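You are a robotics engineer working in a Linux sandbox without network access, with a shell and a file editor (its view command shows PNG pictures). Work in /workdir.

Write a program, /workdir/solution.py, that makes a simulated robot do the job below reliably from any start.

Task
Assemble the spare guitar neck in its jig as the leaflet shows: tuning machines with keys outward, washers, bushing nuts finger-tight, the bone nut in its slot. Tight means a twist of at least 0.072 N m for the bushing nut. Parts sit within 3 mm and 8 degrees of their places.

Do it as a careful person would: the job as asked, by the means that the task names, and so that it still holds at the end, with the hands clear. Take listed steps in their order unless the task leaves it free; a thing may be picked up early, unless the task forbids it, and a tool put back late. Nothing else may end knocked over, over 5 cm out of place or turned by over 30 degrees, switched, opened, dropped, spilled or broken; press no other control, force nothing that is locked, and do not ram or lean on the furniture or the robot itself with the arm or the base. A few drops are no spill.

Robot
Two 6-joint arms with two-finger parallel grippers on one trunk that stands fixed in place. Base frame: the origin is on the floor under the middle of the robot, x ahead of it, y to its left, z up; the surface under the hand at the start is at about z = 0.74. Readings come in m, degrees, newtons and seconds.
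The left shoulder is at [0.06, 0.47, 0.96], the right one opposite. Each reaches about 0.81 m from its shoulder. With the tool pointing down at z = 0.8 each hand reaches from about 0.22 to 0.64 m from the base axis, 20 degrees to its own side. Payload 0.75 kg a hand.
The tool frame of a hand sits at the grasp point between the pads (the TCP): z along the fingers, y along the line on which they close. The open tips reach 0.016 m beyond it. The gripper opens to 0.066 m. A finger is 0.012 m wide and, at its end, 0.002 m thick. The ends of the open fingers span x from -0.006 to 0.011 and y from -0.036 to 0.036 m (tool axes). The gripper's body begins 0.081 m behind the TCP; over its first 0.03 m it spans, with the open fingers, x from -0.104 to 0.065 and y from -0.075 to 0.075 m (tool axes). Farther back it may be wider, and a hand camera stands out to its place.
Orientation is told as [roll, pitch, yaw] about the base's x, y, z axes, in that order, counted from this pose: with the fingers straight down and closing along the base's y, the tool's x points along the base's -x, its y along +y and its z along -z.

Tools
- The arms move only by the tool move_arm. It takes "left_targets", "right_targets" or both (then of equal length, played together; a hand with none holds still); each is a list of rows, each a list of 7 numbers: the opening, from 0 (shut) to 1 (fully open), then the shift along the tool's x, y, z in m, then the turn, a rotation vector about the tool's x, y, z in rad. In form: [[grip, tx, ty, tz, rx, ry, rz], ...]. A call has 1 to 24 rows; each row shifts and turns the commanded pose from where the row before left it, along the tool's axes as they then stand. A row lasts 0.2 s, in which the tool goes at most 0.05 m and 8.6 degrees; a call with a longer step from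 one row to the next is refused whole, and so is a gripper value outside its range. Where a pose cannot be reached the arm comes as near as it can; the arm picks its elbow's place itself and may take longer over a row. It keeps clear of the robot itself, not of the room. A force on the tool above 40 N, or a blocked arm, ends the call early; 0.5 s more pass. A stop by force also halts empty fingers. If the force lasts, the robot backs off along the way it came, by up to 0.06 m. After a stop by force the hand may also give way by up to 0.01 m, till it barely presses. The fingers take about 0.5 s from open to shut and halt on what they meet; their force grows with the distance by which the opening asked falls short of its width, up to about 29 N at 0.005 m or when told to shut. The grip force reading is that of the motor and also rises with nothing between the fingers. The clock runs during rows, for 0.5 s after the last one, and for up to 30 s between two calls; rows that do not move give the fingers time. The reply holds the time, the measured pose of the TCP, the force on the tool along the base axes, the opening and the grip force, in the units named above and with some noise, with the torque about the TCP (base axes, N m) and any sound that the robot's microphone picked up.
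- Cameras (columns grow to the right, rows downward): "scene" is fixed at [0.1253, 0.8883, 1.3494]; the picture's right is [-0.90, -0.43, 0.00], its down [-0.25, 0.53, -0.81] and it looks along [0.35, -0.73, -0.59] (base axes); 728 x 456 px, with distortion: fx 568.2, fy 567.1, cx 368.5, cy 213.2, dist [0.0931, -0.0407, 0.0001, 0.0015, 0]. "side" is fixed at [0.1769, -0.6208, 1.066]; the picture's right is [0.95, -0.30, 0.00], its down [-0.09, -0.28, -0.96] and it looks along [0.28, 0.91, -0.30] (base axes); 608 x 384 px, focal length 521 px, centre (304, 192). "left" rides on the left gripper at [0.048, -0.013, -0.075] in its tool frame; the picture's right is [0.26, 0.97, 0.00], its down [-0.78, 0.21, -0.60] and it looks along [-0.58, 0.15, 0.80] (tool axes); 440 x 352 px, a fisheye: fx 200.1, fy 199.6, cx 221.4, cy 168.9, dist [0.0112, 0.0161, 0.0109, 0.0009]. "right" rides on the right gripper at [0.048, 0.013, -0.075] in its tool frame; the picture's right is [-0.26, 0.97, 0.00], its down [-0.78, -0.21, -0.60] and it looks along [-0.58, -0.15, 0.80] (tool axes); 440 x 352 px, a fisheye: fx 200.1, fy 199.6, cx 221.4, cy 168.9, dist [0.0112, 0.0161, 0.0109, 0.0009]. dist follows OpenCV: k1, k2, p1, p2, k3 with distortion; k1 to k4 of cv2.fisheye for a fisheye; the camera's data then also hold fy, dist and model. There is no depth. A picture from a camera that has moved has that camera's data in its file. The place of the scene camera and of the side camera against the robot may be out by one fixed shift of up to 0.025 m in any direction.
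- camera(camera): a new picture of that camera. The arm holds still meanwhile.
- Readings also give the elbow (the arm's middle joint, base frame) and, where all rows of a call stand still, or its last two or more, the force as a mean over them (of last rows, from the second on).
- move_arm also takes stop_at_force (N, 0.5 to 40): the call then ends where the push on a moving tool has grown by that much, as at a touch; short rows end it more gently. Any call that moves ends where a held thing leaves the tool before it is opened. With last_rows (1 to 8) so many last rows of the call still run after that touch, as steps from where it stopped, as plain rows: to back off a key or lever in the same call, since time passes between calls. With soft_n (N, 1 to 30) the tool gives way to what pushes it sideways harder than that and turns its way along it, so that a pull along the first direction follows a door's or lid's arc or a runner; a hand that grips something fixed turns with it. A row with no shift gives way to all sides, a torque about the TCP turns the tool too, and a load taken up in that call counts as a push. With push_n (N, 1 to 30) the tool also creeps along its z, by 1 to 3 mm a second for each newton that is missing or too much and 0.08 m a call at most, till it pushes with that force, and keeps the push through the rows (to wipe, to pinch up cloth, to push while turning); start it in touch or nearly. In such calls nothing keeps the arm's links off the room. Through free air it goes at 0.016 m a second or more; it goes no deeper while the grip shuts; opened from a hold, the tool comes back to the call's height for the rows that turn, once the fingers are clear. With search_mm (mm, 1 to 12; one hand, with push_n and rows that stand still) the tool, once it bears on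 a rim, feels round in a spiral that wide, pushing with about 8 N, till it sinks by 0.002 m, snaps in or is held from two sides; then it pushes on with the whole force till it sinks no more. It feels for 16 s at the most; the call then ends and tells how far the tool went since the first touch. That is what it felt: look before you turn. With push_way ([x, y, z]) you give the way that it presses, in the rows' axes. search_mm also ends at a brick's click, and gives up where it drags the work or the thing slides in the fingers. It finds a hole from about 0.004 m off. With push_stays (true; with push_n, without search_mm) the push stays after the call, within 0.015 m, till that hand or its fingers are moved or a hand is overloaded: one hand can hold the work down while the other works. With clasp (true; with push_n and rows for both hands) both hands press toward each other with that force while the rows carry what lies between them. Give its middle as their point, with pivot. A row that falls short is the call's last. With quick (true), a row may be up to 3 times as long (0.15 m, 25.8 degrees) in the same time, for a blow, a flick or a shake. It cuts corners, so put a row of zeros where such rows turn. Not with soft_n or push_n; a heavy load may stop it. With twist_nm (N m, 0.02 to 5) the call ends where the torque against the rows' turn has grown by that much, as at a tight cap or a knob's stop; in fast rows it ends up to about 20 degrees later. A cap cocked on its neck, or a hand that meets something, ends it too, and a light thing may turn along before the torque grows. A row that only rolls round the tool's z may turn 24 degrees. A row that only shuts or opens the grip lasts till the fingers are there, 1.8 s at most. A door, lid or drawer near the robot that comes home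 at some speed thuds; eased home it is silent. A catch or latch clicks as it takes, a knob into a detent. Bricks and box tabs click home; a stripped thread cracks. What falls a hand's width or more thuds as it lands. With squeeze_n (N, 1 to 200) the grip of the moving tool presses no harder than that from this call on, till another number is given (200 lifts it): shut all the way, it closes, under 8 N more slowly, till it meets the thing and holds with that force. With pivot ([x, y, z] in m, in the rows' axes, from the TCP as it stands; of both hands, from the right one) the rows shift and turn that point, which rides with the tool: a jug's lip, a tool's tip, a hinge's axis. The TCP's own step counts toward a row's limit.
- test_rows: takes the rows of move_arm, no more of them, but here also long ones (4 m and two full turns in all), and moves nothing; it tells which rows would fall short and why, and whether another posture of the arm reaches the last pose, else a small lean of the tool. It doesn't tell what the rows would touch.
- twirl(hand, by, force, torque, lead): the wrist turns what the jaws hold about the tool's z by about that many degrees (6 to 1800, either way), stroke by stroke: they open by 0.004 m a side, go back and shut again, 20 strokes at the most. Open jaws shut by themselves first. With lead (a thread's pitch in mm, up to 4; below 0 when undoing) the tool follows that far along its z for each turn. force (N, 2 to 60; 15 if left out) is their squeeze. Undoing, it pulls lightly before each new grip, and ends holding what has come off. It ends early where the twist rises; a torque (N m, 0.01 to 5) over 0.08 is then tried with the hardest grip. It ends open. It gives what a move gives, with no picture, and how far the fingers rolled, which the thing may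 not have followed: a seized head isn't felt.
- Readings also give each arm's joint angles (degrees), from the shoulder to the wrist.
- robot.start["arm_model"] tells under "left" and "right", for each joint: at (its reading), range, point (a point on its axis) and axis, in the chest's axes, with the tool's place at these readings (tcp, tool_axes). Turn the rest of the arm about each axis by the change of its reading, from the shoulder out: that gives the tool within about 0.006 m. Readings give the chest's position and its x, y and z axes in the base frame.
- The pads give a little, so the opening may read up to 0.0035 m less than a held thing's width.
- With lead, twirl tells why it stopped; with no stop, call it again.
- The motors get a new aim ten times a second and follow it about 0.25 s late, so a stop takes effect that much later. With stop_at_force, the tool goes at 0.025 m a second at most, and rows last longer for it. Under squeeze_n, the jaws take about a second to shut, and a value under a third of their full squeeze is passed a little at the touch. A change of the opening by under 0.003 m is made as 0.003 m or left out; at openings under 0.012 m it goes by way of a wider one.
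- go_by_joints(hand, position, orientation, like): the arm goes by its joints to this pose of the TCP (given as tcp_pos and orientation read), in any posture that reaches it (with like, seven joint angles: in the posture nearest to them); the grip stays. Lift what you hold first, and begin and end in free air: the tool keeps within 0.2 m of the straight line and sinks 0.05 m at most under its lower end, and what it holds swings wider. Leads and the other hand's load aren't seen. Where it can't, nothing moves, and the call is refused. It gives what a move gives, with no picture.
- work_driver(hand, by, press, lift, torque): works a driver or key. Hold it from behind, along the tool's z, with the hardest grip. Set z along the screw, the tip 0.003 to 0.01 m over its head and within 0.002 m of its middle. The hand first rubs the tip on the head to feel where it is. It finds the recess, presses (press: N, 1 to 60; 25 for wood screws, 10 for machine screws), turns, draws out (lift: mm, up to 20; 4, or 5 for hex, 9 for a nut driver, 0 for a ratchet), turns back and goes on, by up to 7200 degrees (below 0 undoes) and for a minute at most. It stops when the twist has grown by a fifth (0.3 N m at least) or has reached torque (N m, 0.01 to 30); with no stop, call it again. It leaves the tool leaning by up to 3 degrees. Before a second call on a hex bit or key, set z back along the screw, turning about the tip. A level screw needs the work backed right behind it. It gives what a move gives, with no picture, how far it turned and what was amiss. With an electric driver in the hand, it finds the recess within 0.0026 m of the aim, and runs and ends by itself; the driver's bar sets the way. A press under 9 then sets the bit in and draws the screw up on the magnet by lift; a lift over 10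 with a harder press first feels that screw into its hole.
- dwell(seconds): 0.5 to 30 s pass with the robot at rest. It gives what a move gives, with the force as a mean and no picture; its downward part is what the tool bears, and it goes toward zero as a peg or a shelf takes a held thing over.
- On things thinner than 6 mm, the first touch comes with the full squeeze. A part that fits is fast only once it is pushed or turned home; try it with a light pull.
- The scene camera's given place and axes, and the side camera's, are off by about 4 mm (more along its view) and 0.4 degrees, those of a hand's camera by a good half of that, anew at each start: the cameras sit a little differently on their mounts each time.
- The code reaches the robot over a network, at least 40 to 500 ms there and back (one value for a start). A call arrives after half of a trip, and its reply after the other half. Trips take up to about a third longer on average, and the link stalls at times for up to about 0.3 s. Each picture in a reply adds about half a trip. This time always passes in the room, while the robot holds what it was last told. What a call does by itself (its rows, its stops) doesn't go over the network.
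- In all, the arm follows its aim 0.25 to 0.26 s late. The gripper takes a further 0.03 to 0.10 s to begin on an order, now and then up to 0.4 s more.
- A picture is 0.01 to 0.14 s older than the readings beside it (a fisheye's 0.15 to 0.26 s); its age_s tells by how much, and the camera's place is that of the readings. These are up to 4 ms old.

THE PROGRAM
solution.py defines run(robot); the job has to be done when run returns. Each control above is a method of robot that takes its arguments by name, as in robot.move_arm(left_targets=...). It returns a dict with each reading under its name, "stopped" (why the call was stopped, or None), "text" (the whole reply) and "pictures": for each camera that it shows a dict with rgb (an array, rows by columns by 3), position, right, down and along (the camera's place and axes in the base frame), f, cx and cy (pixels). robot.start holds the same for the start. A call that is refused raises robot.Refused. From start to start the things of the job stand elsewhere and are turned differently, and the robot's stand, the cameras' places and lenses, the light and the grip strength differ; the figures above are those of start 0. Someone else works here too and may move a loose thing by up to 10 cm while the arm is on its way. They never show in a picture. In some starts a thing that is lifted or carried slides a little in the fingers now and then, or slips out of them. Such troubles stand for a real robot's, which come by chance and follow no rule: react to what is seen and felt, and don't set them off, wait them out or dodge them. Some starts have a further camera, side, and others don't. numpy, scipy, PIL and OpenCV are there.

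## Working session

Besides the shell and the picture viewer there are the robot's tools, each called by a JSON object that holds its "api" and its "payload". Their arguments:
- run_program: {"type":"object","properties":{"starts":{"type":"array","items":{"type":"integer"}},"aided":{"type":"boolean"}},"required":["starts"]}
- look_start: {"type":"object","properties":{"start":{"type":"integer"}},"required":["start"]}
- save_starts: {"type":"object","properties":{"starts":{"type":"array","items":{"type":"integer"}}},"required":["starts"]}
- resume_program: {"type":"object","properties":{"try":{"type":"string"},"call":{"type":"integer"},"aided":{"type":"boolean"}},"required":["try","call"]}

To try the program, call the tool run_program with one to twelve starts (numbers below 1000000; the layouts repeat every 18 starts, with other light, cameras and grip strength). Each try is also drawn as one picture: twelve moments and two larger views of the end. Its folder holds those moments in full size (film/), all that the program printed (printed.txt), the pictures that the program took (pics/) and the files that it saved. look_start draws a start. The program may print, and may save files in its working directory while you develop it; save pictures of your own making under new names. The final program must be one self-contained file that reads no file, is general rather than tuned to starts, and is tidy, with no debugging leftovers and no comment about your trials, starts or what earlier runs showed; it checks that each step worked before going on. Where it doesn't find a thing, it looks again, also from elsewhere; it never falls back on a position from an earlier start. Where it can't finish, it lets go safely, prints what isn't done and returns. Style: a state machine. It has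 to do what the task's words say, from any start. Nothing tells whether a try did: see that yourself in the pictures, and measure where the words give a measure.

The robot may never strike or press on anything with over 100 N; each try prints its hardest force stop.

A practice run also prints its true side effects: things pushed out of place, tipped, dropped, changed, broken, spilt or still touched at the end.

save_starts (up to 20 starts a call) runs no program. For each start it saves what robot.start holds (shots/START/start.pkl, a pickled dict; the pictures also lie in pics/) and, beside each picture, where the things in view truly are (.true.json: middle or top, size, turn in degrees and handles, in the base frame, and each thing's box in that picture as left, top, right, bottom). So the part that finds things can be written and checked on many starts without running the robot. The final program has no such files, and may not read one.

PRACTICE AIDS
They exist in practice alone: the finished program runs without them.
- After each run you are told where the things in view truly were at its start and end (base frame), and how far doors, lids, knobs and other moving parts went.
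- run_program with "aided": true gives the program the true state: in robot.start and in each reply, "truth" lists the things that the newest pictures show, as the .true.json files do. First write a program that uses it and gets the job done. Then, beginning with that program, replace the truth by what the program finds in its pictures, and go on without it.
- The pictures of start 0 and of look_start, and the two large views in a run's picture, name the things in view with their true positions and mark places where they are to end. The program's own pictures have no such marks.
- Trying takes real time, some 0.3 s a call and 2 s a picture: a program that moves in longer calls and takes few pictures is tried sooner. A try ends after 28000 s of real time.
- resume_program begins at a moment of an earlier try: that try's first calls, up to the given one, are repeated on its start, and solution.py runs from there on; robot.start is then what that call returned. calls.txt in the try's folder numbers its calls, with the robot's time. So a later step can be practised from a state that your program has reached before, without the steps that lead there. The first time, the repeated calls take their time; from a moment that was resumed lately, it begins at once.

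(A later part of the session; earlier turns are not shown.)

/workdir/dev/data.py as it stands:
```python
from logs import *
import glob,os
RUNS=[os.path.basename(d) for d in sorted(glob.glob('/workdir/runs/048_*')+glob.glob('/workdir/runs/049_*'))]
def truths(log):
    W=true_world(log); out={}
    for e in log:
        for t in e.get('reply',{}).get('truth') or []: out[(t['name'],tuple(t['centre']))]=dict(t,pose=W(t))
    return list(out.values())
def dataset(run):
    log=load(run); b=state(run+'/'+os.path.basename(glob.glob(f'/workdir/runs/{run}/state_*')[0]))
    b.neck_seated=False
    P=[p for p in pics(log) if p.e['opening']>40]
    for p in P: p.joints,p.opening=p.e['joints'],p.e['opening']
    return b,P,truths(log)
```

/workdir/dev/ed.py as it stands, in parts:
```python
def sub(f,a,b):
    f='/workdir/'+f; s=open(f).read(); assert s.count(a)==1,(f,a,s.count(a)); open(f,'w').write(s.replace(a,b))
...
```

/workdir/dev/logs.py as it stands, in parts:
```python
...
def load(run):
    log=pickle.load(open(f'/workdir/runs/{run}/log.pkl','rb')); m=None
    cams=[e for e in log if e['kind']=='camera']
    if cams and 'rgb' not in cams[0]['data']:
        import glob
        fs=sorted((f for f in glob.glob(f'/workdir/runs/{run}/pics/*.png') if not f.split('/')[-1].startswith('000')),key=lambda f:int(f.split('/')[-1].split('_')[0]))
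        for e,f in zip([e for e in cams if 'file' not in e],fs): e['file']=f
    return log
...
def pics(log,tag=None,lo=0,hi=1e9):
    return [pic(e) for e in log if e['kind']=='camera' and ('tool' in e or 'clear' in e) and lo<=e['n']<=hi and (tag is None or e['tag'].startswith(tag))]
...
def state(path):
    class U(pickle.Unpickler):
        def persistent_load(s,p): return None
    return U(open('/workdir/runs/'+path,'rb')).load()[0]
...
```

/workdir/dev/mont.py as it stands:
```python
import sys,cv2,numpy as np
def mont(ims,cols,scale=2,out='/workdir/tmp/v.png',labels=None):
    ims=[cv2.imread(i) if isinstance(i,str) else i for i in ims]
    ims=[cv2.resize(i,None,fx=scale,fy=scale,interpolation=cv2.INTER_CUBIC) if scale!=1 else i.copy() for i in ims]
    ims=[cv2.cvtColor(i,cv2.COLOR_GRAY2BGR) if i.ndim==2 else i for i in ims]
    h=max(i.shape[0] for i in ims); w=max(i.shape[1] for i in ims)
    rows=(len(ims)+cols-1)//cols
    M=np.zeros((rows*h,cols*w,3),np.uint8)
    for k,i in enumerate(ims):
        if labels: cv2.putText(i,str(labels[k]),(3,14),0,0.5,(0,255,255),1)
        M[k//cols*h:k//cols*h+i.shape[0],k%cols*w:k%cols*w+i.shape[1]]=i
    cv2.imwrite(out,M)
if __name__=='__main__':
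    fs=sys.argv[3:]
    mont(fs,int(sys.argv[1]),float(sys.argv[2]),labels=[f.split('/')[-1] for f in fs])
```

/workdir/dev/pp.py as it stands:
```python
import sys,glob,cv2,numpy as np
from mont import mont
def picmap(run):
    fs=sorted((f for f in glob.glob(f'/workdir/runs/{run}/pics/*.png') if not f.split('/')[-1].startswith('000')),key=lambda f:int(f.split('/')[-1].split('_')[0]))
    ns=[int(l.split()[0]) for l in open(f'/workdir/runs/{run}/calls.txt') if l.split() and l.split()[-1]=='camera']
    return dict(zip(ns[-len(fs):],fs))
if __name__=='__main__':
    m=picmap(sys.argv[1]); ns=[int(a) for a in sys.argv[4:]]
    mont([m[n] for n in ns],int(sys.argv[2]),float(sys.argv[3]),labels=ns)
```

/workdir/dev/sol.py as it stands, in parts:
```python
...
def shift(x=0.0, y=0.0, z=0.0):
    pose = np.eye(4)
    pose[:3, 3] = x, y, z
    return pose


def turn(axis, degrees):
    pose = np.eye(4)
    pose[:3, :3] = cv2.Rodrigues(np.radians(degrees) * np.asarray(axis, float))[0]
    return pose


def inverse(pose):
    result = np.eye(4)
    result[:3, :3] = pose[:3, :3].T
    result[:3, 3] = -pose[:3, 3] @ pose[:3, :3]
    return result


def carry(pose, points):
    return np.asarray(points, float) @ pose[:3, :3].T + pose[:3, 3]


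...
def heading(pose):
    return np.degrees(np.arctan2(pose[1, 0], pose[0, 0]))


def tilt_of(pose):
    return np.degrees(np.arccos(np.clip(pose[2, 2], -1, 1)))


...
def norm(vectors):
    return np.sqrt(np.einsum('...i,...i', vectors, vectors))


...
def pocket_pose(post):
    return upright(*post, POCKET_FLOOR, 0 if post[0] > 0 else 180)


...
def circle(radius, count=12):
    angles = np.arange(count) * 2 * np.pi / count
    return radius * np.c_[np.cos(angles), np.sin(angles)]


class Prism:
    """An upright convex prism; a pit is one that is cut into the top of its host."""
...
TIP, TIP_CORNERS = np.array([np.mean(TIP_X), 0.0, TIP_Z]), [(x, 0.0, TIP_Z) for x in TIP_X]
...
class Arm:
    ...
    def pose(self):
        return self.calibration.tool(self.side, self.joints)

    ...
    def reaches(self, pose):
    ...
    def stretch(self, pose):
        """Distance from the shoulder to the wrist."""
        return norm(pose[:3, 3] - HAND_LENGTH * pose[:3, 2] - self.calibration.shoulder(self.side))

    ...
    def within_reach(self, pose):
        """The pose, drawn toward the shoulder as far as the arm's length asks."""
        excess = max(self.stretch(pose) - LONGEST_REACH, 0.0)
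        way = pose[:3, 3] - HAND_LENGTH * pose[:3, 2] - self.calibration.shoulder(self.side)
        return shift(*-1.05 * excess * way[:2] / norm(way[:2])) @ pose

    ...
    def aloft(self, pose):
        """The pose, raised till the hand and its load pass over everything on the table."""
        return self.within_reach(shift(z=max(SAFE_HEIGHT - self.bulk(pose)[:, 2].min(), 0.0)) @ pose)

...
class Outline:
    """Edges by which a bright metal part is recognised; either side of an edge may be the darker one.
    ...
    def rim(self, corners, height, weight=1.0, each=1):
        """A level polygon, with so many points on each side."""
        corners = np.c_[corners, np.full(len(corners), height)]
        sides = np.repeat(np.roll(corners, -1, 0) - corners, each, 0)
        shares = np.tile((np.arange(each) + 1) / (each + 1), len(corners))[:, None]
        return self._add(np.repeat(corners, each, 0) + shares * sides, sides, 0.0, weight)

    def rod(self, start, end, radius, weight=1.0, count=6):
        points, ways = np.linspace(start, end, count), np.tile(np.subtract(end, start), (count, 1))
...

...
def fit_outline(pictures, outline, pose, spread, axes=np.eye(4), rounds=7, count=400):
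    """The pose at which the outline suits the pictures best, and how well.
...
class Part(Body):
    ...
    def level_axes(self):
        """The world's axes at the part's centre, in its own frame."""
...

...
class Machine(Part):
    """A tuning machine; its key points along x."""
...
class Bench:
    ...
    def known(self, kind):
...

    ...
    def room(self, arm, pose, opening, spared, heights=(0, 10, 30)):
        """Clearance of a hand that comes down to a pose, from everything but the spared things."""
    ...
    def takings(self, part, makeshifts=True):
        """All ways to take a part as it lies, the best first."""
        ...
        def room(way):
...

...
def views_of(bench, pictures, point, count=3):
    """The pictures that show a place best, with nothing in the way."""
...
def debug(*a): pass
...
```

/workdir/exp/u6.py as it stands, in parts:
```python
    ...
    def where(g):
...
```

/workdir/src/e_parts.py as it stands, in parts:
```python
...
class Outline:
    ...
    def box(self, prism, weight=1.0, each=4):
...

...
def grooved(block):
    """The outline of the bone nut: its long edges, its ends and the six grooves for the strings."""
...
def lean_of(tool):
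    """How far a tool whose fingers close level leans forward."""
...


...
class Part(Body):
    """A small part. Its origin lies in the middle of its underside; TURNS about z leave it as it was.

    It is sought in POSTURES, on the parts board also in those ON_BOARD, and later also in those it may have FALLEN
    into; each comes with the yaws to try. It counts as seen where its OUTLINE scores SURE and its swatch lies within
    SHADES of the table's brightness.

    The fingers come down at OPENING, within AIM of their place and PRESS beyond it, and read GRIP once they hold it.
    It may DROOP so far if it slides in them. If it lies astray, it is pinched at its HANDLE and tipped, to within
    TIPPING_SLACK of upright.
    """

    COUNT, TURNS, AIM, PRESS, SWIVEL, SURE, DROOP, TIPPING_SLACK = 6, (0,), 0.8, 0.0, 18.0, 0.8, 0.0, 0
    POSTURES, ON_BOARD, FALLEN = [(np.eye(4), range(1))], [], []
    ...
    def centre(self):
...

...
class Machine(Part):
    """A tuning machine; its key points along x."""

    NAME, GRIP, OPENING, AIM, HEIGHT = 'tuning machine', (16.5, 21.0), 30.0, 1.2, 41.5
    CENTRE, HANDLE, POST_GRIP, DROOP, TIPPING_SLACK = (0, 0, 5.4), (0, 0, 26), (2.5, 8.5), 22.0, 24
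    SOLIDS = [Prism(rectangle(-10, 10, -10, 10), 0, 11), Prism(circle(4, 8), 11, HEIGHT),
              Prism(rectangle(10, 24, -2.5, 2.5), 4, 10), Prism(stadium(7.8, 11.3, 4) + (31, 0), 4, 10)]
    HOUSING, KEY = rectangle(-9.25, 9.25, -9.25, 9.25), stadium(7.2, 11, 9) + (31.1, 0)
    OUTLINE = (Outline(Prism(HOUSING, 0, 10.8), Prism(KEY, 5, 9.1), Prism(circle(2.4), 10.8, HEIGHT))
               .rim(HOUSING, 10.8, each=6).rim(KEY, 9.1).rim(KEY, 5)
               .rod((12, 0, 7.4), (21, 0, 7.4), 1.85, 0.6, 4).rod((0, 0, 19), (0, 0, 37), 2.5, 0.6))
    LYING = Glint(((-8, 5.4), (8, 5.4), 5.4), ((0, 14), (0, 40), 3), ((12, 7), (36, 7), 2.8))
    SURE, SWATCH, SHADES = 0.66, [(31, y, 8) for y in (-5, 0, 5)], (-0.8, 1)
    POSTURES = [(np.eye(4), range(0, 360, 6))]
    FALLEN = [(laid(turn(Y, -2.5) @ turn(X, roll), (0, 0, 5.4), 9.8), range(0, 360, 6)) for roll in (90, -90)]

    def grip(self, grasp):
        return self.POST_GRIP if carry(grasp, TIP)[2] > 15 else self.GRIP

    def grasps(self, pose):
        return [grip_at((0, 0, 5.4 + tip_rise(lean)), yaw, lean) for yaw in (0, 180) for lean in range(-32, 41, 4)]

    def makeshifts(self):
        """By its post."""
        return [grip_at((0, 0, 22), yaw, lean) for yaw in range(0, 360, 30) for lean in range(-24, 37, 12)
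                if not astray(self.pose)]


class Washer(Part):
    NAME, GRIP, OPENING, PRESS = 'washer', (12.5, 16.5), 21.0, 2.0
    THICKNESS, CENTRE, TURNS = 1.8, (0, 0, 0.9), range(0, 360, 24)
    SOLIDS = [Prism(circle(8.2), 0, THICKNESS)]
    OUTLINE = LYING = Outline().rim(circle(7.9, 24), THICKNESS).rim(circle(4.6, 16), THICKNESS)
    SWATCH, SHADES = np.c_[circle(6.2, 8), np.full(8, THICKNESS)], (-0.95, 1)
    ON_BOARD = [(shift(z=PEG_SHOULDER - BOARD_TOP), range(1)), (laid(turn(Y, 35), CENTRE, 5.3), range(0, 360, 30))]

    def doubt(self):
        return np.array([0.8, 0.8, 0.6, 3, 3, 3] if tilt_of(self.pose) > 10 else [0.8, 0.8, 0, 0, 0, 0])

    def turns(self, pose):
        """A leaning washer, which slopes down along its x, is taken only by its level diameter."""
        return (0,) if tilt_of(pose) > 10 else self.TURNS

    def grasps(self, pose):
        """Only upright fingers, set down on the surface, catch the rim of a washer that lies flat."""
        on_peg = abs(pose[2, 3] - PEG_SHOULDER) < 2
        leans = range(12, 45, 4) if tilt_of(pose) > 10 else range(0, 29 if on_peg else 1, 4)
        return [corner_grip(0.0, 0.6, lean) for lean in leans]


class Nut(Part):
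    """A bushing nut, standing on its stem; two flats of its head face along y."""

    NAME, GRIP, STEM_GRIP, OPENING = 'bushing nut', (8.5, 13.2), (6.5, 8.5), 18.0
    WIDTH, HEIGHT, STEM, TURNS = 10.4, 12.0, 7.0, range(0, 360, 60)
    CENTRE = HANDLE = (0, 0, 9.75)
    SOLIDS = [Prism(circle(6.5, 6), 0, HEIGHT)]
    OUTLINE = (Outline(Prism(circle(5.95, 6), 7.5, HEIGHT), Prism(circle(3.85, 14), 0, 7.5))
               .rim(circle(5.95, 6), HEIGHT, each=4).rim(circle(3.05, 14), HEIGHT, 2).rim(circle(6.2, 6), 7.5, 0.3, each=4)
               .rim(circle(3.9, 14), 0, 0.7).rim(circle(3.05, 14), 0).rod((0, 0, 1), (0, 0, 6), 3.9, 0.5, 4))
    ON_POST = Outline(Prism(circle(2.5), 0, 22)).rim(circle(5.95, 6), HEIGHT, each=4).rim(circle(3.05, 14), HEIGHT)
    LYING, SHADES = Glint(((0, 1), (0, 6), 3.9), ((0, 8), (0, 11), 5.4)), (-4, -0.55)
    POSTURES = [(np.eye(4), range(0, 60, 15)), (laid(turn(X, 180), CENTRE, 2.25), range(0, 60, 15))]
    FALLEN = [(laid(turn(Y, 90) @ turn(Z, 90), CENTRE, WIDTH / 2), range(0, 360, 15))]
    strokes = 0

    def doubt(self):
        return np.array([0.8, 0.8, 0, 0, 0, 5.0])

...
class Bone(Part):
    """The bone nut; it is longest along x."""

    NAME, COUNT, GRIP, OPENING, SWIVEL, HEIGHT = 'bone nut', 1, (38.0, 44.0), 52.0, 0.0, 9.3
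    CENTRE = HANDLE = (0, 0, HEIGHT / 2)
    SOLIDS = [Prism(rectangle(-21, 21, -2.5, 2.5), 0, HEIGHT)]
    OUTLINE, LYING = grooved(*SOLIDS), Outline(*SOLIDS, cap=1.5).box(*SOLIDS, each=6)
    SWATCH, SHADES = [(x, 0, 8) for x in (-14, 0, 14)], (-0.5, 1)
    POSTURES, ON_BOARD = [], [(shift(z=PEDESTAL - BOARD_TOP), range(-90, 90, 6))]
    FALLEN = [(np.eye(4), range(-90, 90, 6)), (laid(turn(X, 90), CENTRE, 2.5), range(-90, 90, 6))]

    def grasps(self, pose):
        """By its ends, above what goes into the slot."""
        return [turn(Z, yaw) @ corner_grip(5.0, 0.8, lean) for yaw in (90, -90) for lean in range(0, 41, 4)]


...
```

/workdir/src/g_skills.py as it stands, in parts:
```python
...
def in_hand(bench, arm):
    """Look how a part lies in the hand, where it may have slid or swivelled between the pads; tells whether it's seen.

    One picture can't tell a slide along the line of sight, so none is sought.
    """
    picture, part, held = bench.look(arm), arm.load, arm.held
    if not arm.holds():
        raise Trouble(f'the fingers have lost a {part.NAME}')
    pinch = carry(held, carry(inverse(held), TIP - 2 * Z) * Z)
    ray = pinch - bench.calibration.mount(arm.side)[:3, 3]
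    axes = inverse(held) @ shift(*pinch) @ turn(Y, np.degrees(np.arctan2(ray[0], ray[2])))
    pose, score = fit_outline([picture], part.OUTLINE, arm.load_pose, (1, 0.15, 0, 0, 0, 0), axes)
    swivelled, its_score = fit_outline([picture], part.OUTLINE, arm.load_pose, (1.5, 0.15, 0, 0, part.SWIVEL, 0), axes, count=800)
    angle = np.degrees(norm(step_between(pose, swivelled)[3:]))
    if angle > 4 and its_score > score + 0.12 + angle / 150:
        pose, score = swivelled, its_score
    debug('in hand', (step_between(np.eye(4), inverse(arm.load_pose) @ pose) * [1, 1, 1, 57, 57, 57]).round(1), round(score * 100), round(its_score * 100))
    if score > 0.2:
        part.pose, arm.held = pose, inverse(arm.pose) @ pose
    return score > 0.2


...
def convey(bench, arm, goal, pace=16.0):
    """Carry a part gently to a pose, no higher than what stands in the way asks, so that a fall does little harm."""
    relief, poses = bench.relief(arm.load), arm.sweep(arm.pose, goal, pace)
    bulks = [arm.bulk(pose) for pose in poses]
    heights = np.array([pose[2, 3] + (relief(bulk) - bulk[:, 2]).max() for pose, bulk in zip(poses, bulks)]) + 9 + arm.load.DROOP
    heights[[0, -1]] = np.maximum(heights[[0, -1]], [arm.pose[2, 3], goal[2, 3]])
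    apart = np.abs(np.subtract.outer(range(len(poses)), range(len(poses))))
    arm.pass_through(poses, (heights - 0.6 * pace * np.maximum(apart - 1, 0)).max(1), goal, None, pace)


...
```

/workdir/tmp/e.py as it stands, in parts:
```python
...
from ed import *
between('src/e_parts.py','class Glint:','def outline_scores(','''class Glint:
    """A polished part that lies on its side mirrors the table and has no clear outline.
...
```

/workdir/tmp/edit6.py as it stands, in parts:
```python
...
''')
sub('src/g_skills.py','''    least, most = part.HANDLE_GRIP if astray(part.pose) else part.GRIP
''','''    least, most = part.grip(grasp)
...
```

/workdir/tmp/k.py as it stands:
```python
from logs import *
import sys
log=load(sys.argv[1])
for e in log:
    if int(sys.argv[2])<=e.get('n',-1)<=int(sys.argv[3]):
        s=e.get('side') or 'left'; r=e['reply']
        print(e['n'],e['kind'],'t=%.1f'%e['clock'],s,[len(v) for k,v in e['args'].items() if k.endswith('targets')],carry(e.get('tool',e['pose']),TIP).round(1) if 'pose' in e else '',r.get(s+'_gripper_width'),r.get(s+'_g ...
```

```bash
cd /workdir; cat > tmp/mh6.py <<'E'
import numpy as np
R=np.load('/workdir/tmp/mh5_nobot.npy')
for a,b in ((.12,150),(.08,200),(.05,200),(.05,300),(.03,300),(0,150)):
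    take=(R[:,6]>4)&(R[:,5]>a+R[:,6]/b); err=np.where(take,R[:,3],np.abs(R[:,1])); z=R[:,1]==0
    print(a,b,'still',(err[z]>4).sum(),err[z].max().round(),'moved',(err[~z]>5).sum(),(err[~z]>10).sum())
E
dev/py tmp/mh6.py; cat dev/mock.py | head -70; ls dev/*.py | tr '\n' ' '
```

```text
0.12 150 still 0 0.0 moved 11 2
0.08 200 still 0 0.0 moved 7 0
0.05 200 still 1 5.0 moved 6 0
0.05 300 still 1 5.0 moved 5 0
0.03 300 still 1 5.0 moved 5 0
0 150 still 1 5.0 moved 5 0
"""Kinematic mock: checks control flow and planning on the recorded surveys."""
from cands import *
import sol,time,traceback,copy,multiprocessing as mp
cv2.setNumThreads(1)
class Refused(Exception): pass
class Fake:
    Refused=Refused
    def __init__(s,b,log):
        s.b=b; s.cmd={a.side:forward(a.side,a.joints) for a in b.arms}; s.w={k:66. for k in SIDES}; s.n=0; s.t=0; s.worst=[]
        for a in b.arms: a.command=s.cmd[a.side].copy(); a.robot=s; a.friction.terms*=0; a.friction.learn=lambda *a:None; a.load=None; a.held=np.eye(4); a.width=0
    def reply(s):
        r=dict(stopped=None); s.n+=1
        for k,c in s.cmd.items():
            r[k+'_tcp_pos']=c[:3,3]/1000; r[k+'_orientation']=Rotation.from_matrix(c[:3,:3]@DOWN[:3,:3].T).as_euler('xyz',degrees=True); r[k+'_gripper_width']=s.w[k]/1000; r[k+'_joint angles']=[0]*7
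        return r
    def move_arm(s,**kw):
        for a in s.b.arms:
            k=a.side
            for row in kw.get(k+'_targets',[]):
                assert norm(row[1:4])<.05 and norm(row[4:])<.15 and 0<=row[0]<=1,row
                s.cmd[k]=s.cmd[k]@nudge(np.eye(4),np.r_[1000*np.array(row[1:4]),row[4:]]); s.t+=.2
                j=backward(k,s.cmd[k]); over=np.degrees(np.maximum(JOINT_RANGE[:,0]-j,j-JOINT_RANGE[:,1]))
                if over.max()>4: s.worst.append((STATE[0],k,int(over.argmax()),round(over.max())))
                if row[0]>0: s.w[k]=66*row[0]
                elif a.load is None:
                    tip=carry(a.pose,TIP); p=min(s.b.parts,key=lambda p:norm(p.centre-tip))
                    s.w[k]=44 if norm(p.centre-tip)>25 else 10.4 if isinstance(p,Nut) else np.mean(p.grip(inverse(p.pose)@a.pose))
        s.t+=.8
        return s.reply()
    def go_by_joints(s,hand,position,orientation,like):
        s.cmd[hand]=read_pose({hand+'_tcp_pos':position,hand+'_orientation':orientation},hand); s.t+=1; return s.reply()
STATE=['']
def job(r):
    r,seed=(r.split(':')+[''])[:2]
    b0,P,T=dataset(r); f=f'tmp/mock_{r}.pkl'; b=b0
    b.located=list(b.bodies); fresh(b); b.lost=[]; b.phantoms=[]; b.failures=[]; b.handy=[]; b.mislaid=set(); b.oriented=list(b.arms); b.random=np.random.default_rng(0); b.whim=0
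    for body in b.bodies: body.corners=np.concatenate([np.r_[p.lower,p.upper] for p in body.solids])
    out=[]; sol.debug=lambda *a: out.append(' '.join(str(np.round(x) if isinstance(x,np.ndarray) else x) for x in a)) if a[0] in('fetch','TROUBLE') else None
    locate_table(b,P)
    if os.path.exists(f): b.parts=pickle.load(open(f,'rb'))
    else: find_parts(b,P,[]); pickle.dump(b.parts,open(f,'wb'))
    if seed:
        R=np.random.default_rng(int(seed)); b.parts=[p for p in b.parts if isinstance(p,(Washer,Bone))]; r+='_'+seed
        while b.missing(Machine):
            p=Machine(upright(R.uniform(-195,-50),R.uniform(-130,605),0,R.uniform(0,360)))
            if b.free_room(p,p.pose)>-1 and clearance(carry(p.pose,p.corners),12,b.parts)>0: b.parts.append(p)
        while b.missing(Nut):
            pose=upright(R.uniform(-207,91),R.uniform(-204,416),0,R.uniform(0,60)); pose[2,3]=surface(pose[:3,3],[b.board])
            p=Nut(pose@Nut.POSTURES[int(R.random()<.15)][0])
            if b.free_room(p,shift(z=2.1)@p.pose)>-0.5 and clearance(carry(p.pose,p.corners),8,b.parts)>0: b.parts.append(p)
    line=r[4:]+' found '+str([len(b.known(k)) for k in KINDS])+' inverted %d'%sum(astray(p.pose) for p in b.parts)
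    for i in range(b.missing(Nut)): b.parts.append(Nut(upright(88,130+60*i,0)))
    for i in range(b.missing(Washer)): b.parts.append(Washer(upright(-100,-200+30*i,0)))
    b.robot=Fake(b,None)
    class Pic: fits={b.neck:(100,100)}
    Bench.look=lambda s,arm:Pic
    sol.fit_outline=lambda pictures,outline,pose,*a,**k:(pose,1.2); sol.recognise=lambda *a:[]; sol.shaded_right=lambda *a:True
    sol.nut_height=lambda *a:NUT_HOME; real=sol.twist_nut
    def tw(arm,poses,stepwise): return real(arm,poses,False)[0],True
    sol.twist_nut=tw
    sol.survey=lambda *a:None; sol.search_near=lambda *a:None
    def ms(j): STATE[0]=j.state and j.state.__name__
    sol.milestone=ms
    j=Job.__new__(Job); j.bench=b; j.state=j.machines; j.surveys,j.troubles,j.fewest_left=1,0,np.inf; j.PATIENCE=1; t0=time.time()
    sol.print=lambda *a:None
    try: j.run()
    except Exception: out.append('TROUBLE '+traceback.format_exc(limit=-3))
    sol.twist_nut=real
    open(f'tmp/mock_{r}.txt','w').write('\n'.join(out)+'\n')
    w={}
dev/ba.py dev/base0.py dev/base1.py dev/cam0.py dev/cands.py dev/data.py dev/ed.py dev/kfit.py dev/kin0.py dev/logs.py dev/mock.py dev/mont.py dev/plot.py dev/pp.py dev/slips.py dev/sol.py dev/trk0.py 
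```

```bash
cd /workdir; cat dev/cands.py | head -40; cat > tmp/f1.py <<'E'
from cands import *
import sol,sys
H,K=Machine.HOUSING,Machine.KEY
def make(base=1,side=1,top=1):
    o=Outline(Prism(H,0,10.8),Prism(K,5,9.1),Prism(circle(2.4),10.8,41.5),Prism(circle(3.8),10.8,14.5))
    o.rim(H,10.8,each=6).rim(K,9.1).rim(K,5).rod((12,0,7.4),(21,0,7.4),1.85,.6,4).rod((0,0,19),(0,0,37),2.5,.6)
    return o.rim(circle(4.3,12),10.8,base).rod((0,0,11.5),(0,0,14),4.2,side,3).rim(circle(2.0,8),41.2,top)
new=make()
for r in '048_start11 048_start23 048_start3 049_start56 049_start76 049_start154 049_start269'.split():
    b,P,T=dataset(r); b.located=list(b.bodies); parts=pickle.load(open(f'tmp/mock_{r}.pkl','rb')); out=[]
    for m in parts:
        if isinstance(m,Machine):
            v=views_of(b,P,m.pose[:3,3]+8*Z)
            out.append([round(100*fit_outline(v,o,m.pose,(.8,.8,0,0,0,2),m.level_axes(),5,60)[1]) for o in (Machine.OUTLINE,new)])
    print(r,out)
# pocket checks
import glob
E=[]
for s in (38,39,43,45,46,49,50,51,59,109):
    from logs import load,pics
    run='059_start%d'%s; log=load(run); prev=None
    for l in open('/workdir/runs/%s/debug.txt'%run):
        w=l.split()
        if w[1]=='seat': prev=int(w[0])
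        if w[1]=='machine' and prev and int(w[0])-prev<6:
            post=eval(' '.join(w[2:4])); p=pics(log,None,int(w[0]),int(w[0])); seat=pocket_pose(post); row=[]; prev=None
            for o in (Machine.OUTLINE,new):
                f,sc=fit_outline(p,o,seat,(0.8,0.8,0.8,3,3,2),Machine(seat).level_axes()); off=inverse(seat)@f
                row+=[sc,off[2,3],norm(carry(off,(0,0,35))[:2]),tilt_of(off)]
            E.append(row)
E=np.array(E); print(len(E)); print(np.percentile(E,[0,10,50,90,100],axis=0)); print((E[:,2]>2.8).sum(),(E[:,6]>2.8).sum())
E
dev/py tmp/f1.py
```

```text
from data import *
def fresh(b):
    for name,make in (('jig',make_jig),('board',make_board),('neck',make_neck),('rest',make_rest)):
        old=getattr(b,name); new=make(); old.__dict__.update(dict(new.__dict__,pose=old.pose))
    return b
def dropset(s):
    run=f'056_start{s}'; log=load(run)
    P=pics(log,'search')+pics(log,'again')
    st=[l.split() for l in open(f'/workdir/runs/{run}/debug.txt') if '== state' in l]
    lo,hi=int(st[1][0]),int(st[2][0]); P=pics(log,None,lo+1,hi)
    b=fresh(state(f'{run}/state_{hi}.pkl').bench); b.parts=[]
    return b,P,truths([log[0]|{'reply':{'truth':[t for t in log[0]['reply']['truth'] if t['name']=='guitar neck']}}]+[e for e in log if lo<e.get('n',0)<=hi])
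def cands(b,P):
    out=[]
    for places in cluttered_tiles(b,P,WORK_AREA):
        views=views_of(b,P,places.mean(0)+8*Z)
        if views: out+=[(part,[v.n for v in views]) for kind in KINDS for part in recognise(b,views,kind,places,True) if part.score>.6 and is_new(b,part)]
    return [(p.NAME,p.pose,p.score,v) for p,v in out]
if __name__=='__main__':
    for s in sys.argv[1:]:
        b,P,T=dropset(int(s)); c=cands(b,P); pickle.dump(c,open(f'/workdir/tmp/c_{s}.pkl','wb')); print(s,len(P),len(c),flush=True)
048_start11 [[117, 108], [105, 101], [105, 84], [101, 87], [98, 89], [94, 89]]
048_start23 [[120, 110], [117, 109], [105, 90], [105, 101], [100, 88], [97, 85]]
048_start3 [[124, 113], [118, 114], [108, 97], [107, 93], [100, 88], [87, 78]]
049_start56 [[110, 105], [114, 99], [101, 81], [91, 88], [94, 91], [91, 82]]
049_start76 [[111, 98], [104, 91], [99, 94], [95, 85], [94, 83], [91, 85]]
049_start154 [[112, 90], [109, 96], [106, 95], [105, 91], [104, 95], [99, 84]]
049_start269 [[115, 101], [109, 105], [101, 82], [96, 86], [84, 67], [76, 62]]
61
[[ 0.83 -1.22  0.07  0.16  0.74 -1.1   0.07  0.12]
 [ 0.97 -0.73  0.43  0.8   0.83 -0.85  0.28  0.35]
 [ 1.2  -0.22  0.9   2.01  1.03 -0.25  0.63  1.24]
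 [ 1.39  0.21  1.65  3.93  1.24  0.17  1.84  4.02]
 [ 1.49  0.54  3.8   7.39  1.42  0.33  3.95  7.33]]
2 1
```

```bash
cd /workdir; cat > tmp/e1.py <<'E'
from ed import *
sub('src/e_parts.py','''    OUTLINE = (Outline(Prism(HOUSING, 0, 10.8), Prism(KEY, 5, 9.1), Prism(circle(2.4), 10.8, HEIGHT))
               .rim(HOUSING, 10.8, each=6).rim(KEY, 9.1).rim(KEY, 5)
               .rod((12, 0, 7.4), (21, 0, 7.4), 1.85, 0.6, 4).rod((0, 0, 19), (0, 0, 37), 2.5, 0.6))
''','''    OUTLINE = (Outline(Prism(HOUSING, 0, 10.8), Prism(KEY, 5, 9.1), Prism(circle(3.8), 10.8, 14.5),
                       Prism(circle(2.4), 10.8, HEIGHT)).rim(HOUSING, 10.8, each=6).rim(KEY, 9.1).rim(KEY, 5)
               .rod((12, 0, 7.4), (21, 0, 7.4), 1.85, 0.6, 4).rod((0, 0, 19), (0, 0, 37), 2.5, 0.6))
    CLOSE_UP = copy.copy(OUTLINE).rim(circle(4.3), 10.8).rod((0, 0, 11.5), (0, 0, 14), 4.2, 1, 3).rim(circle(2, 8), 41.2)
''')
sub('src/e_parts.py','''    OUTLINE = LYING = Outline().rim(circle(7.9, 24)''','''    OUTLINE = CLOSE_UP = LYING = Outline().rim(circle(7.9, 24)''')
sub('src/e_parts.py','''    ON_POST = Outline(''','''    CLOSE_UP = OUTLINE
    ON_POST = Outline(''')
sub('src/e_parts.py','''    OUTLINE, LYING = grooved(*SOLIDS), Outline(*SOLIDS, cap=1.5).box(*SOLIDS, each=6)
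''','''    OUTLINE = CLOSE_UP = grooved(*SOLIDS)
    LYING = Outline(*SOLIDS, cap=1.5).box(*SOLIDS, each=6)
''')
sub('src/e_parts.py','''It counts as seen where its OUTLINE scores SURE and its swatch lies within
    SHADES of the table's brightness.''','''It counts as seen where its OUTLINE scores SURE and its swatch lies within
    SHADES of the table's brightness. In the hand it shows its CLOSE_UP.''')
sub('src/g_skills.py','fit_outline([picture], part.OUTLINE, arm.load_pose, (1, 0.15','fit_outline([picture], part.CLOSE_UP, arm.load_pose, (1, 0.15')
sub('src/g_skills.py','fit_outline([picture], part.OUTLINE, arm.load_pose, (1.5','fit_outline([picture], part.CLOSE_UP, arm.load_pose, (1.5')
sub('src/g_skills.py','its_score > score + 0.12 + angle / 150:','its_score > score + (0.08 if isinstance(part, Machine) else 0.12) + angle / 170:')
sub('src/g_skills.py','''    """Carry a part gently to a pose, no higher than what stands in the way asks, so that a fall does little harm."""
    relief, poses = bench.relief(arm.load), arm.sweep(arm.pose, goal, pace)
''','''    """Carry a part gently to a pose. So that a fall does little harm, it goes as straight over the table as the arm
    allows and no higher than what stands in the way asks.
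    """
    relief, sweep = bench.relief(arm.load), arm.sweep(arm.pose, goal, pace)
    tips = np.array([carry(pose, TIP) for pose in sweep])
    for share in (1, 0.75, 0.5, 0):
        poses = [shift(*share * way) @ pose for pose, way in zip(sweep, np.linspace(tips[0], tips[-1], len(tips)) - tips)]
        if all(arm.reaches(arm.within_reach(arm.aloft(pose))) for pose in poses[1:-1]):
            break
''')
E
dev/py tmp/e1.py; cat runs/059_start109/printed.txt | cut -c1-160 | head -20; grep -n "found bushing\|nut \[" runs/059_start109/debug.txt | grep -v "sight" | cut -c1-130 | head -60
```

```text
machines: the fingers have missed a bushing nut
machines: the left arm does not reach that far
neck: the neck is not down in the jig
washers: the fingers have missed a washer
washers: practice drop
washers: stopped in row 2 (right hand): the held thing left the tool; the commanded pose is now the measured one
nuts: no bushing nut can be brought to its place
nuts: no bushing nut can be brought to its place
nuts: no loose bushing nut is in sight
nuts: no loose bushing nut is in sight
nuts: no bushing nut can be brought to its place
nuts: no loose bushing nut is in sight
nuts: no loose bushing nut is in sight
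FORGED bushing nut (23.0, -40.0)
23:64 found bushing nut [-50.3 274.7  -0. ] 0 141
24:64 found bushing nut [ 62.3 121.6  -0. ] 0 130
25:64 found bushing nut [-145.8  226.     0. ] 0 128
26:64 found bushing nut [-91.9 190.7   0. ] 0 123
27:64 found bushing nut [-59.  307.8   0. ] 0 116
28:64 found bone nut [-135.3  -77.9   15.3] 0 106
29:64 found bushing nut [64.6 22.5 -0. ] 0 95
31:64 fetch aside bushing nut [64.6 22.5 -0. ] 0 left 40 [-66.  92.] 40
40:104 found bushing nut [71.7 31.5  5.2] 90 98
42:104 fetch aside bushing nut [ 62.3 121.6  -0. ] 0 left 20 [-66. 116.] 20
301:987 fetch bushing nut [-66.  115.1   0. ] 0 (23.0, 40.0) left 24 None
352:1138 fetch bushing nut [-91.9 190.7   0. ] 0 (23.0, 0.0) left 32 None
364:1162 fetch bushing nut [-50.3 274.7  -0. ] 0 (-23.0, 40.0) left 12 None
376:1185 fetch bushing nut [-145.8  226.     0. ] 0 (-23.0, 0.0) left 24 None
388:1208 fetch bushing nut [-59.  307.8   0. ] 0 (-23.0, -40.0) left 32 None
409:1270 found bushing nut [71.4 31.6  5.2] 90 83
417:1411 found bushing nut [ 43.3 -11.9   5.2] 90 81
426:1493 fetch bone nut [-135.3  -77.9   15.3] 0 None left 24 None
```

```bash
cd /workdir; sed -n 31,45p runs/059_start109/debug.txt | cut -c1-150; dev/py tmp/k.py 059_start109 64 108 | cut -c1-140 | grep -v "camera" | head -50;  dev/py dev/pp.py 059_start109 4 1.0 $(awk '$1>64 && $1<104 && $NF=="camera"{print $1}' runs/059_start109/calls.txt | head -4)
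```

```text
64 fetch aside bushing nut [64.6 22.5 -0. ] 0 left 40 [-66.  92.] 40
67 sight bushing nut [-0.6  0.2  0.   0.   0.  -5.3] 1.06
67 rivals [(114, 0), (77, 180), (80, 90)]
69 sight bushing nut [-1.1  0.2  0.  -0.  -0.   1.7] 1.01
91 landed [-0.5  0.5  1.8]
92 picked [ 0.1 -0.7  0.5] 0.0
93 TROUBLE machines Trouble('the fingers have missed a bushing nut')
93 == state (20, 'recover', 1) t=158
98 == state (20, 'search', 1) t=164
104 found bushing nut [71.7 31.5  5.2] 90 98
104 == state (20, 'orient', 1) t=176
104 fetch aside bushing nut [ 62.3 121.6  -0. ] 0 left 20 [-66. 116.] 20
107 sight bushing nut [-0.1  0.3  0.   0.   0.   5.5] 1.31
107 rivals [(127, 0), (95, 180), (92, 90)]
109 sight bushing nut [-0.5  0.3  0.  -0.   0.   0.3] 1.45
65 move_arm t=129.9 right [18] [-252.1 -331.   175.2] 0.0657 0.1 [4.5, 5.0, 1.4] []
66 move_arm t=134.9 left [22] [68.3 22.4 46.3] 0.0177 0.0 [-3.7, 4.8, 2.2] []
68 move_arm t=136.8 left [5] [66.9 21.2 24.1] 0.0177 0.0 [-0.1, 0.2, 2.9] []
70 go_by_joints t=138.0 left [] [65.9 23.8 16.4] 0.0177 0.1 [0.6, -1.6, 1.8] []
71 move_arm t=138.9 left [1] [66.2 24.4 15.9] 0.0177 0.1 [0.1, -2.6, 1.7] []
72 go_by_joints t=139.8 left [] [66.2 21.7 12.3] 0.0177 0.0 [-11.5, 12.6, 3.4] []
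73 move_arm t=140.5 left [1] [66.3 21.6 12.4] 0.0177 0.0 [-11.1, 11.7, 4.8] []
74 go_by_joints t=141.5 left [] [64.3 19.5 25.8] 0.0177 0.1 [10.2, -12.2, -5.2] []
75 move_arm t=142.3 left [1] [64.6 20.  25.9] 0.0177 0.0 [11.3, -13.4, -5.9] []
76 go_by_joints t=143.1 left [] [67.8 22.  20.4] 0.0177 0.1 [-9.2, 11.9, 3.5] []
77 move_arm t=143.9 left [1] [68.1 22.4 20. ] 0.0177 0.1 [-10.0, 10.9, 4.7] []
78 go_by_joints t=144.8 left [] [67.2 19.9 15.3] 0.0177 0.1 [-9.5, 10.3, 5.8] []
79 move_arm t=145.6 left [1] [67.1 19.9 15.2] 0.0177 0.0 [-9.5, 9.5, 3.4] []
80 go_by_joints t=146.6 left [] [64.5 20.4 25.3] 0.0177 0.1 [11.7, -12.2, -6.1] []
81 move_arm t=147.3 left [1] [64.6 20.6 25.4] 0.0177 0.1 [11.1, -12.6, -6.3] []
82 go_by_joints t=148.2 left [] [67.6 23.4 19.9] 0.0177 0.0 [-10.2, 11.6, 3.4] []
83 move_arm t=149.0 left [1] [68.  22.4 19.5] 0.0177 0.0 [-10.0, 12.3, 3.4] []
84 go_by_joints t=149.8 left [] [66.4 19.6 15.1] 0.0177 0.1 [-9.6, 11.9, 4.6] []
85 move_arm t=150.6 left [1] [66.5 19.4 15.1] 0.0177 0.1 [-10.8, 11.3, 4.3] []
86 go_by_joints t=151.6 left [] [64.7 21.5 25.6] 0.0177 0.0 [10.4, -13.2, -5.5] []
87 move_arm t=152.3 left [1] [64.6 21.7 25.5] 0.0177 0.0 [10.6, -12.5, -5.7] []
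88 go_by_joints t=153.2 left [] [66.5 22.5 19.5] 0.0177 0.1 [-9.8, 12.3, 3.7] []
89 move_arm t=154.0 left [1] [67.  22.6 19.4] 0.0177 0.1 [-9.7, 11.2, 4.7] []
90 go_by_joints t=154.9 left [] [65.9 22.1 12.3] 0.0177 0.0 [-10.2, 12.0, 4.3] []
91 move_arm t=155.6 left [1] [65.9 22.  12.2] 0.0177 0.0 [-11.1, 12.1, 3.6] []
92 move_arm t=157.0 left [3] [66.4 22.4 10.8] 0.0 26.0 [-11.0, 11.9, 4.7] []
93 move_arm t=158.4 left [3] [68.2 22.3 11.9] 0.018 0.0 [-3.0, 2.8, 2.5] []
94 move_arm t=159.3 left [2] [68.2 22.3 11.8] 0.018 0.1 [-2.8, 2.7, 1.9] []
95 go_by_joints t=160.1 left [] [67.7 22.9 10.8] 0.018 0.0 [-3.8, 4.7, -0.5] []
96 move_arm t=161.3 left [3] [68.5 23.3 11.7] 0.018 0.1 [0.5, 1.0, 0.1] []
97 move_arm t=163.3 left [7] [68.4 23.5 83.5] 0.018 0.1 [0.3, 0.2, -6.4] []
98 move_arm t=164.2 right [2] [-253.3 -332.8  173.9] 0.0657 0.1 [0.0, 1.1, -0.8] []
99 move_arm t=168.7 left [19] [-247.2  430.5  173.1] 0.018 0.1 [5.1, -2.4, 0.1] []
100 go_by_joints t=169.4 right [] [-253.3 -332.8  173.9] 0.0657 0.0 [0.3, 2.1, 0.4] []
101 move_arm t=173.6 right [18] [29.8 11.9 87.8] 0.0657 0.0 [-11.0, -16.0, 0.4] []
103 move_arm t=175.6 right [6] [-2.1 10.4 93.8] 0.0657 0.1 [-6.3, -6.5, 0.0] []
105 move_arm t=181.4 right [18] [-251.9 -332.   174.5] 0.0657 0.1 [5.6, 5.5, -0.2] []
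106 move_arm t=186.0 left [20] [ 62.  120.2  44.8] 0.022 0.1 [-0.9, -0.1, 1.3] []
108 move_arm t=188.2 left [6] [ 63.  122.   21.8] 0.022 0.0 [6.4, -3.3, -3.8] []
```

View /workdir/tmp/v.png

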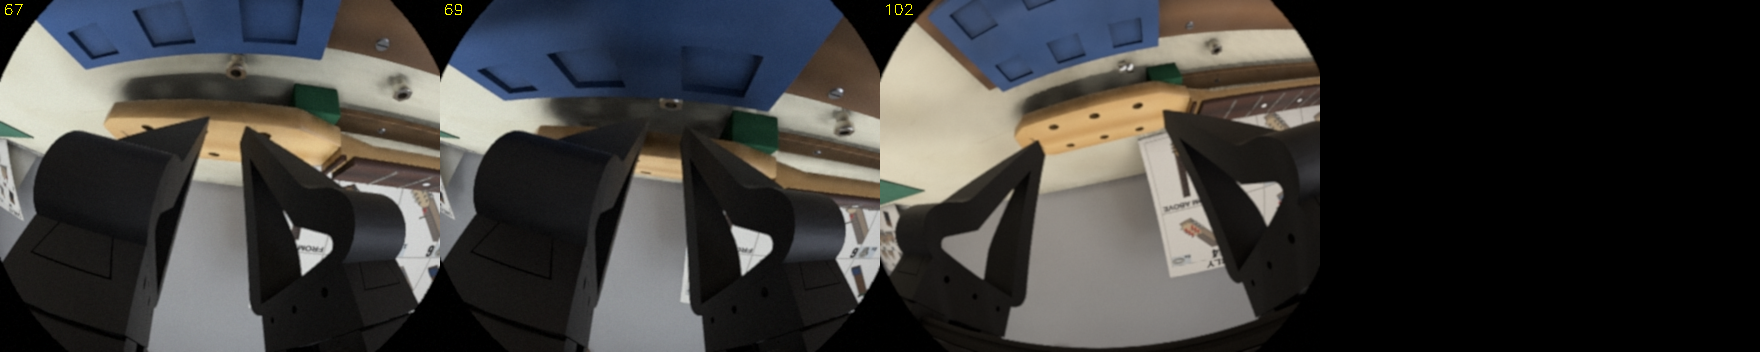

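```bash
cd /workdir; for f in runs/05[0-9]_start*/debug.txt; do grep -A12 -E "fetch aside bushing nut \[ *[4-9][0-9]\.[0-9] +-?[0-9]+\." $f | grep -E "fetch aside|landed|picked|TROUBLE" | head -8 | awk -v f=$(basename $(dirname $f)) '/fetch aside/{printf "\n%s %s ", f, substr($0,index($0,"["))} /landed|picked|TROUBLE/{printf " | %s", substr($0,index($0," ")+1,45)}'; done | grep -E "\] \[?[0-9]* |^0" | cut -c1-200; echo; cat > tmp/c1.py <<'E'
from logs import *
j=state('059_start109/state_64.pkl'); b=j.bench
n=min(b.known(Nut),key=lambda n:norm(n.centre[:2]-(64,22)))
for op in (18,15,13):
    Nut.OPENING=op
    print(op,[(round(m,2),a.side,round(lean_of(turn(Z,180-heading(n.pose@g))@n.pose@g)),round(heading(n.pose@g)-180)%360,round(b.room(a,n.pose@g,op,[n]),1),round(a.stretch(n.pose@g))) for m,a,g in b.takings(n)[:8]])
E
dev/py tmp/c1.py
```

```text
051_start0 [ 66.9 166.6  12. ] 180 left 24 [-66. 164.] 24  | landed [1.3 0.7 1.1] | picked [-3.   0.7  1.2] 0.0 | TROUBLE nuts Trouble('the fingers have missed
051_start23 [ 51.7 134.9  -0. ] 0 left 16 [-66. 140.] 16  | landed [ 0.1 -0.2 -0.3] | picked [-0.7  0.7 -0.3] 10.4
051_start23 [-65.8  28.2  -0. ] 0 right 0 [-66.  92.] 0 
052_start12 [ 77.5 111.3  12. ] 180 left -36 [-69. 240.] 48  | landed [-0.3 -0.4 -0.2] | picked [ 0.5 -1.6 -0.2] 11.2 | landed [-0.8 -0.1 -0.6]
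052_start14 [ 69.6 348.4  12. ] 180 left -4 [-66. 356.] -4  | landed [ 0.  -0.   0.3] | picked [0.3 0.7 0.1] 10.5
052_start14 [-66.2 354.8  12. ] 180 left -36 [-115.  366.] 48 
052_start4 [ 54.6 137.3   0. ] 0 left 16 [-66. 140.] 16  | landed [ 0.2 -0.6  0.2] | picked [0.6 0.4 0.1] 10.4 | landed [ 0.1 -0.7 -0.4]
052_start5 [ 51.8 135.   -0. ] 0 left 16 [-66. 140.] 16  | landed [ 0.3  0.1 -0. ] | picked [ 0.7 -0.6 -0.2] 10.1
052_start5 [-65.8  28.1   0. ] 0 right 0 [-66.  92.] 0 
052_start8 [53.6 78.4 -0. ] 0 right 20 [-66. 140.] 20  | landed [-0.1 -0.3 -0.2] | picked [ 0.2  1.3 -0.1] 10.1 | landed [ 0.7  0.1 -0. ]
056_start1 [ 62.4 121.4  -0. ] 0 left 16 [-66. 116.] 16  | landed [0.9 0.3 0.2] | picked [ 0.6 -1.   0.5] 10.2 | landed [-0.4 -0.9  0.6]
056_start12 [ 77.5 111.3  -0. ] 0 left 36 [-66. 188.] 36  | landed [-0.3 -0.4  0.8] | picked [0.5 0.5 0.7] 10.1 | landed [-0.6 -0.9  0. ]
056_start2 [53.4 81.3 -0. ] 0 left 20 [-66. 188.] 20  | landed [ 0.7  0.1 -0.3] | picked [ 0.1 -0.8 -0.3] 10.3 | landed [-1.1  0.2 -0.1]
056_start3 [ 40.1 -92.7   5.2] 90 right -24 [ -44. -125.] -24 
056_start3 [ 35.9 -92.3   5.2] 90 right 44 [ -46. -130.] 44  | TROUBLE Trouble('a bushing nut is not where i
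056_start4 [ 54.5 137.2  -0. ] 0 left 12 [-66. 140.] 12  | landed [0.1 0.  0.1] | picked [ 0.3 -0.2  0.1] 10.4 | landed [-0.7 -0.2 -1.5]
056_start7 [ 50.8 184.4   0. ] 0 left 24 [-66. 188.] 24  | landed [-0.4 -0.9  4.9] | TROUBLE machines Trouble('the fingers do not 
056_start7 [ 51.5 186.   -0. ] 0 left 20 [-66. 188.] 20  | landed [0.4 0.4 0.3] | picked [ 1.   0.6 -0.1] 10.2 | landed [-0.7 -0.3 -0.9]
057_start18 [ 66.8 166.7  12. ] 180 left 12 [-66. 164.] 12 
057_start18 [ 66.3 166.6   0. ] 0 left 12 [-66. 164.] 12  | landed [-0.2 -0.6 -0.6] | picked [ 0.   0.5 -0.6] 10.1 | landed [ 0.5 -0.3  0.6]
057_start19 [ 62.6 121.5   0. ] 0 left 16 [-66. 116.] 16  | landed [-0.8 -0.3 -0.2] | picked [-0.6  0.7 -0. ] 10.3 | landed [ 0.2 -0.6  0.4]
057_start22 [ 54.4 137.3  -0. ] 0 left 16 [-66. 140.] 16  | landed [ 0.1  0.4 -0.6] | picked [ 0.4 -0.1 -0.6] 10.4 | landed [-0.2 -0.4  0.3]
057_start23 [ 51.8 135.    0. ] 0 left 16 [-66. 140.] 16  | landed [-0.1  0.7 -0.5] | picked [ 0.  -0.1 -0.8] 10.4
057_start23 [-65.9  28.1  -0. ] 0 right 0 [-66.  92.] 0 
057_start26 [53.8 78.5  0. ] 0 right 16 [-66. 140.] 16  | landed [ 0.4 -0.3  0.7] | picked [1.1 0.2 0.5] 11.0 | landed [-1.   0.2  0.5]
057_start27 [ 51.5 156.    0. ] 0 left 16 [-66. 164.] 16  | TROUBLE machines Trouble('a bushing nut is no
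057_start27 [62.9 58.  -0. ] 0 left 32 [-66.  92.] 32  | landed [-0.4 -0.4  0.1] | picked [0.1 0.  0.1] 0.0 | TROUBLE machines Trouble('the fingers have mi
057_start27 [-63.2  48.6  12. ] 180 left -36 [-169.  220.] 48 
057_start30 [ 77.5 111.4   0. ] 0 left 36 [-66. 188.] 36  | landed [ 0.  -0.2  0.4] | picked [ 0.6 -0.3 -0. ] 10.1 | landed [-0.3 -0.1 -0. ]
057_start32 [ 69.8 348.4  12. ] 180 left -4 [-66. 356.] -4  | landed [-0.6  0.5 -0.2] | picked [ 0.1 -0.6 -0.5] 10.1
057_start32 [-66.5 355.1  12. ] 180 left -36 [-115.  366.] 48 
057_start32 [ 81.1 507.8  27.2] 90 left -4 [-73. 492.] -4  | TROUBLE nuts Trouble('a bushing nut is not wh | TROUBLE nuts Missing('no loose bushing nut is
058_start55 [64.5 22.6 12. ] 180 left 40 [-66.  92.] 40  | landed [0.1 5.2 5.2] | TROUBLE Trouble('the fingers do not get down 
058_start55 [63.1 22.7 12. ] 180 right 40 [-66.  92.] 40  | landed [-0.6 -0.7  0.3] | picked [0.7 0.4 0.7] 14.6
059_start109 [64.6 22.5 -0. ] 0 left 40 [-66.  92.] 40  | landed [-0.5  0.5  1.8] | picked [ 0.1 -0.7  0.5] 0.0 | TROUBLE machines Trouble('the fingers have mi
059_start109 [ 62.3 121.6  -0. ] 0 left 20 [-66. 116.] 20  | landed [ 0.  -0.2  0.8] | picked [0.8 0.1 1. ] 10.2 | landed [-0.6 -0.2  0.2]
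059_start38 [53.6 81.1  0. ] 0 left 24 [-66. 212.] 24  | landed [-0.6  0.3 -0.4] | picked [-0.4 -0.2 -0.3] 10.3 | TROUBLE machines Trouble('a tuning machine is
059_start45 [ 51.5 156.1  -0. ] 0 left 12 [-66. 164.] 12  | landed [ 0.1 -0.2  0.8] | picked [1.  1.9 0.7] 10.2
059_start45 [-63.1  48.3   0. ] 0 left 8 [-66.  92.] 8 
059_start46 [50.2 72.  -0. ] 0 left 24 [-66. 140.] 24  | landed [1.8 1.3 1.9] | picked [ 0.7 -2.1  0.8] 10.2 | landed [-0.7 -0.5  0.3]
059_start50 [ 69.5 348.4  12. ] 180 left -4 [-66. 356.] -4  | landed [ 0.  -0.4 -0.3] | picked [ 1.2  0.2 -0.5] 10.2
059_start50 [-64.9 355.1  12. ] 180 left -36 [-115.  366.] 48 
059_start51 [52.4 79.2 -0. ] 0 left 24 [-66. 140.] 24  | TROUBLE machines Trouble('a bushing nut is no | landed [-0.4 -0.3 -0.1] | picked [ 0.1  0.6 -0. ] 18.7
059_start52 [54.7 37.1 -0. ] 0 right 4 [-66.  92.] 4  | landed [-0.5 -0.1  0.2] | picked [ 1.2 -0.6  0.4] 10.2
059_start52 [-54.8  50.1  -0. ] 0 right -4 [-66. 140.] -4 
059_start52 [55.5 74.1  0. ] 0 right -12 [-66. 140.] -12  | landed [0.5 0.2 0.5] | picked [-0.7  0.3  0.3] 11.2 | TROUBLE machines Stopped('stopped in row 9 (r
059_start53 [ 72.1 164.4   0. ] 0 left 16 [-66. 116.] 16  | landed [-0.1  0.  -0. ] | picked [-0.3 -0.8 -0.4] 10.1 | landed [-0.1 -0.9  0.3]
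059_start59 [ 51.8 135.2   0. ] 0 left 16 [-66. 140.] 16  | landed [-0.4 -0.1 -0.2] | picked [-0.6  1.1 -0.3] 10.1
059_start59 [-65.9  28.3  -0. ] 0 right 0 [-66.  92.] 0  | TROUBLE machines Trouble('a bushing nut is no

18 [(np.float64(1.56), 'left', 40, 340, np.float64(-0.3), 585), (np.float64(1.55), 'right', 40, 20, np.float64(-0.3), 583), (np.float64(1.36), 'right', 36, 30, np.float64(-0.8), 586)]
15 [(np.float64(1.81), 'right', 36, 30, np.float64(-0.1), 586), (np.float64(1.56), 'left', 40, 340, np.float64(-0.3), 585), (np.float64(1.55), 'right', 40, 20, np.float64(-0.3), 583), (np.float64(1.23), 'left', 40, 330, np.float64(-0.9), 577), (np.float64(1.22), 'right', 40, 30, np.float64(-0.9), 575), (np.float64(0.99), 'left', 36, 320, np.float64(-1.5), 585)]
13 [(np.float64(2.11), 'right', 36, 30, np.float64(0.4), 586), (np.float64(1.56), 'left', 40, 340, np.float64(-0.3), 585), (np.float64(1.55), 'right', 40, 20, np.float64(-0.3), 583), (np.float64(1.53), 'left', 40, 330, np.float64(-0.4), 577), (np.float64(1.52), 'right', 40, 30, np.float64(-0.4), 575), (np.float64(1.37), 'left', 36, 320, np.float64(-0.9), 585), (np.float64(1.05), 'right', 36, 40, np.float64(-1.4), 583), (np.float64(1.03), 'left', 40, 320, np.float64(-1.3), 573)]
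```

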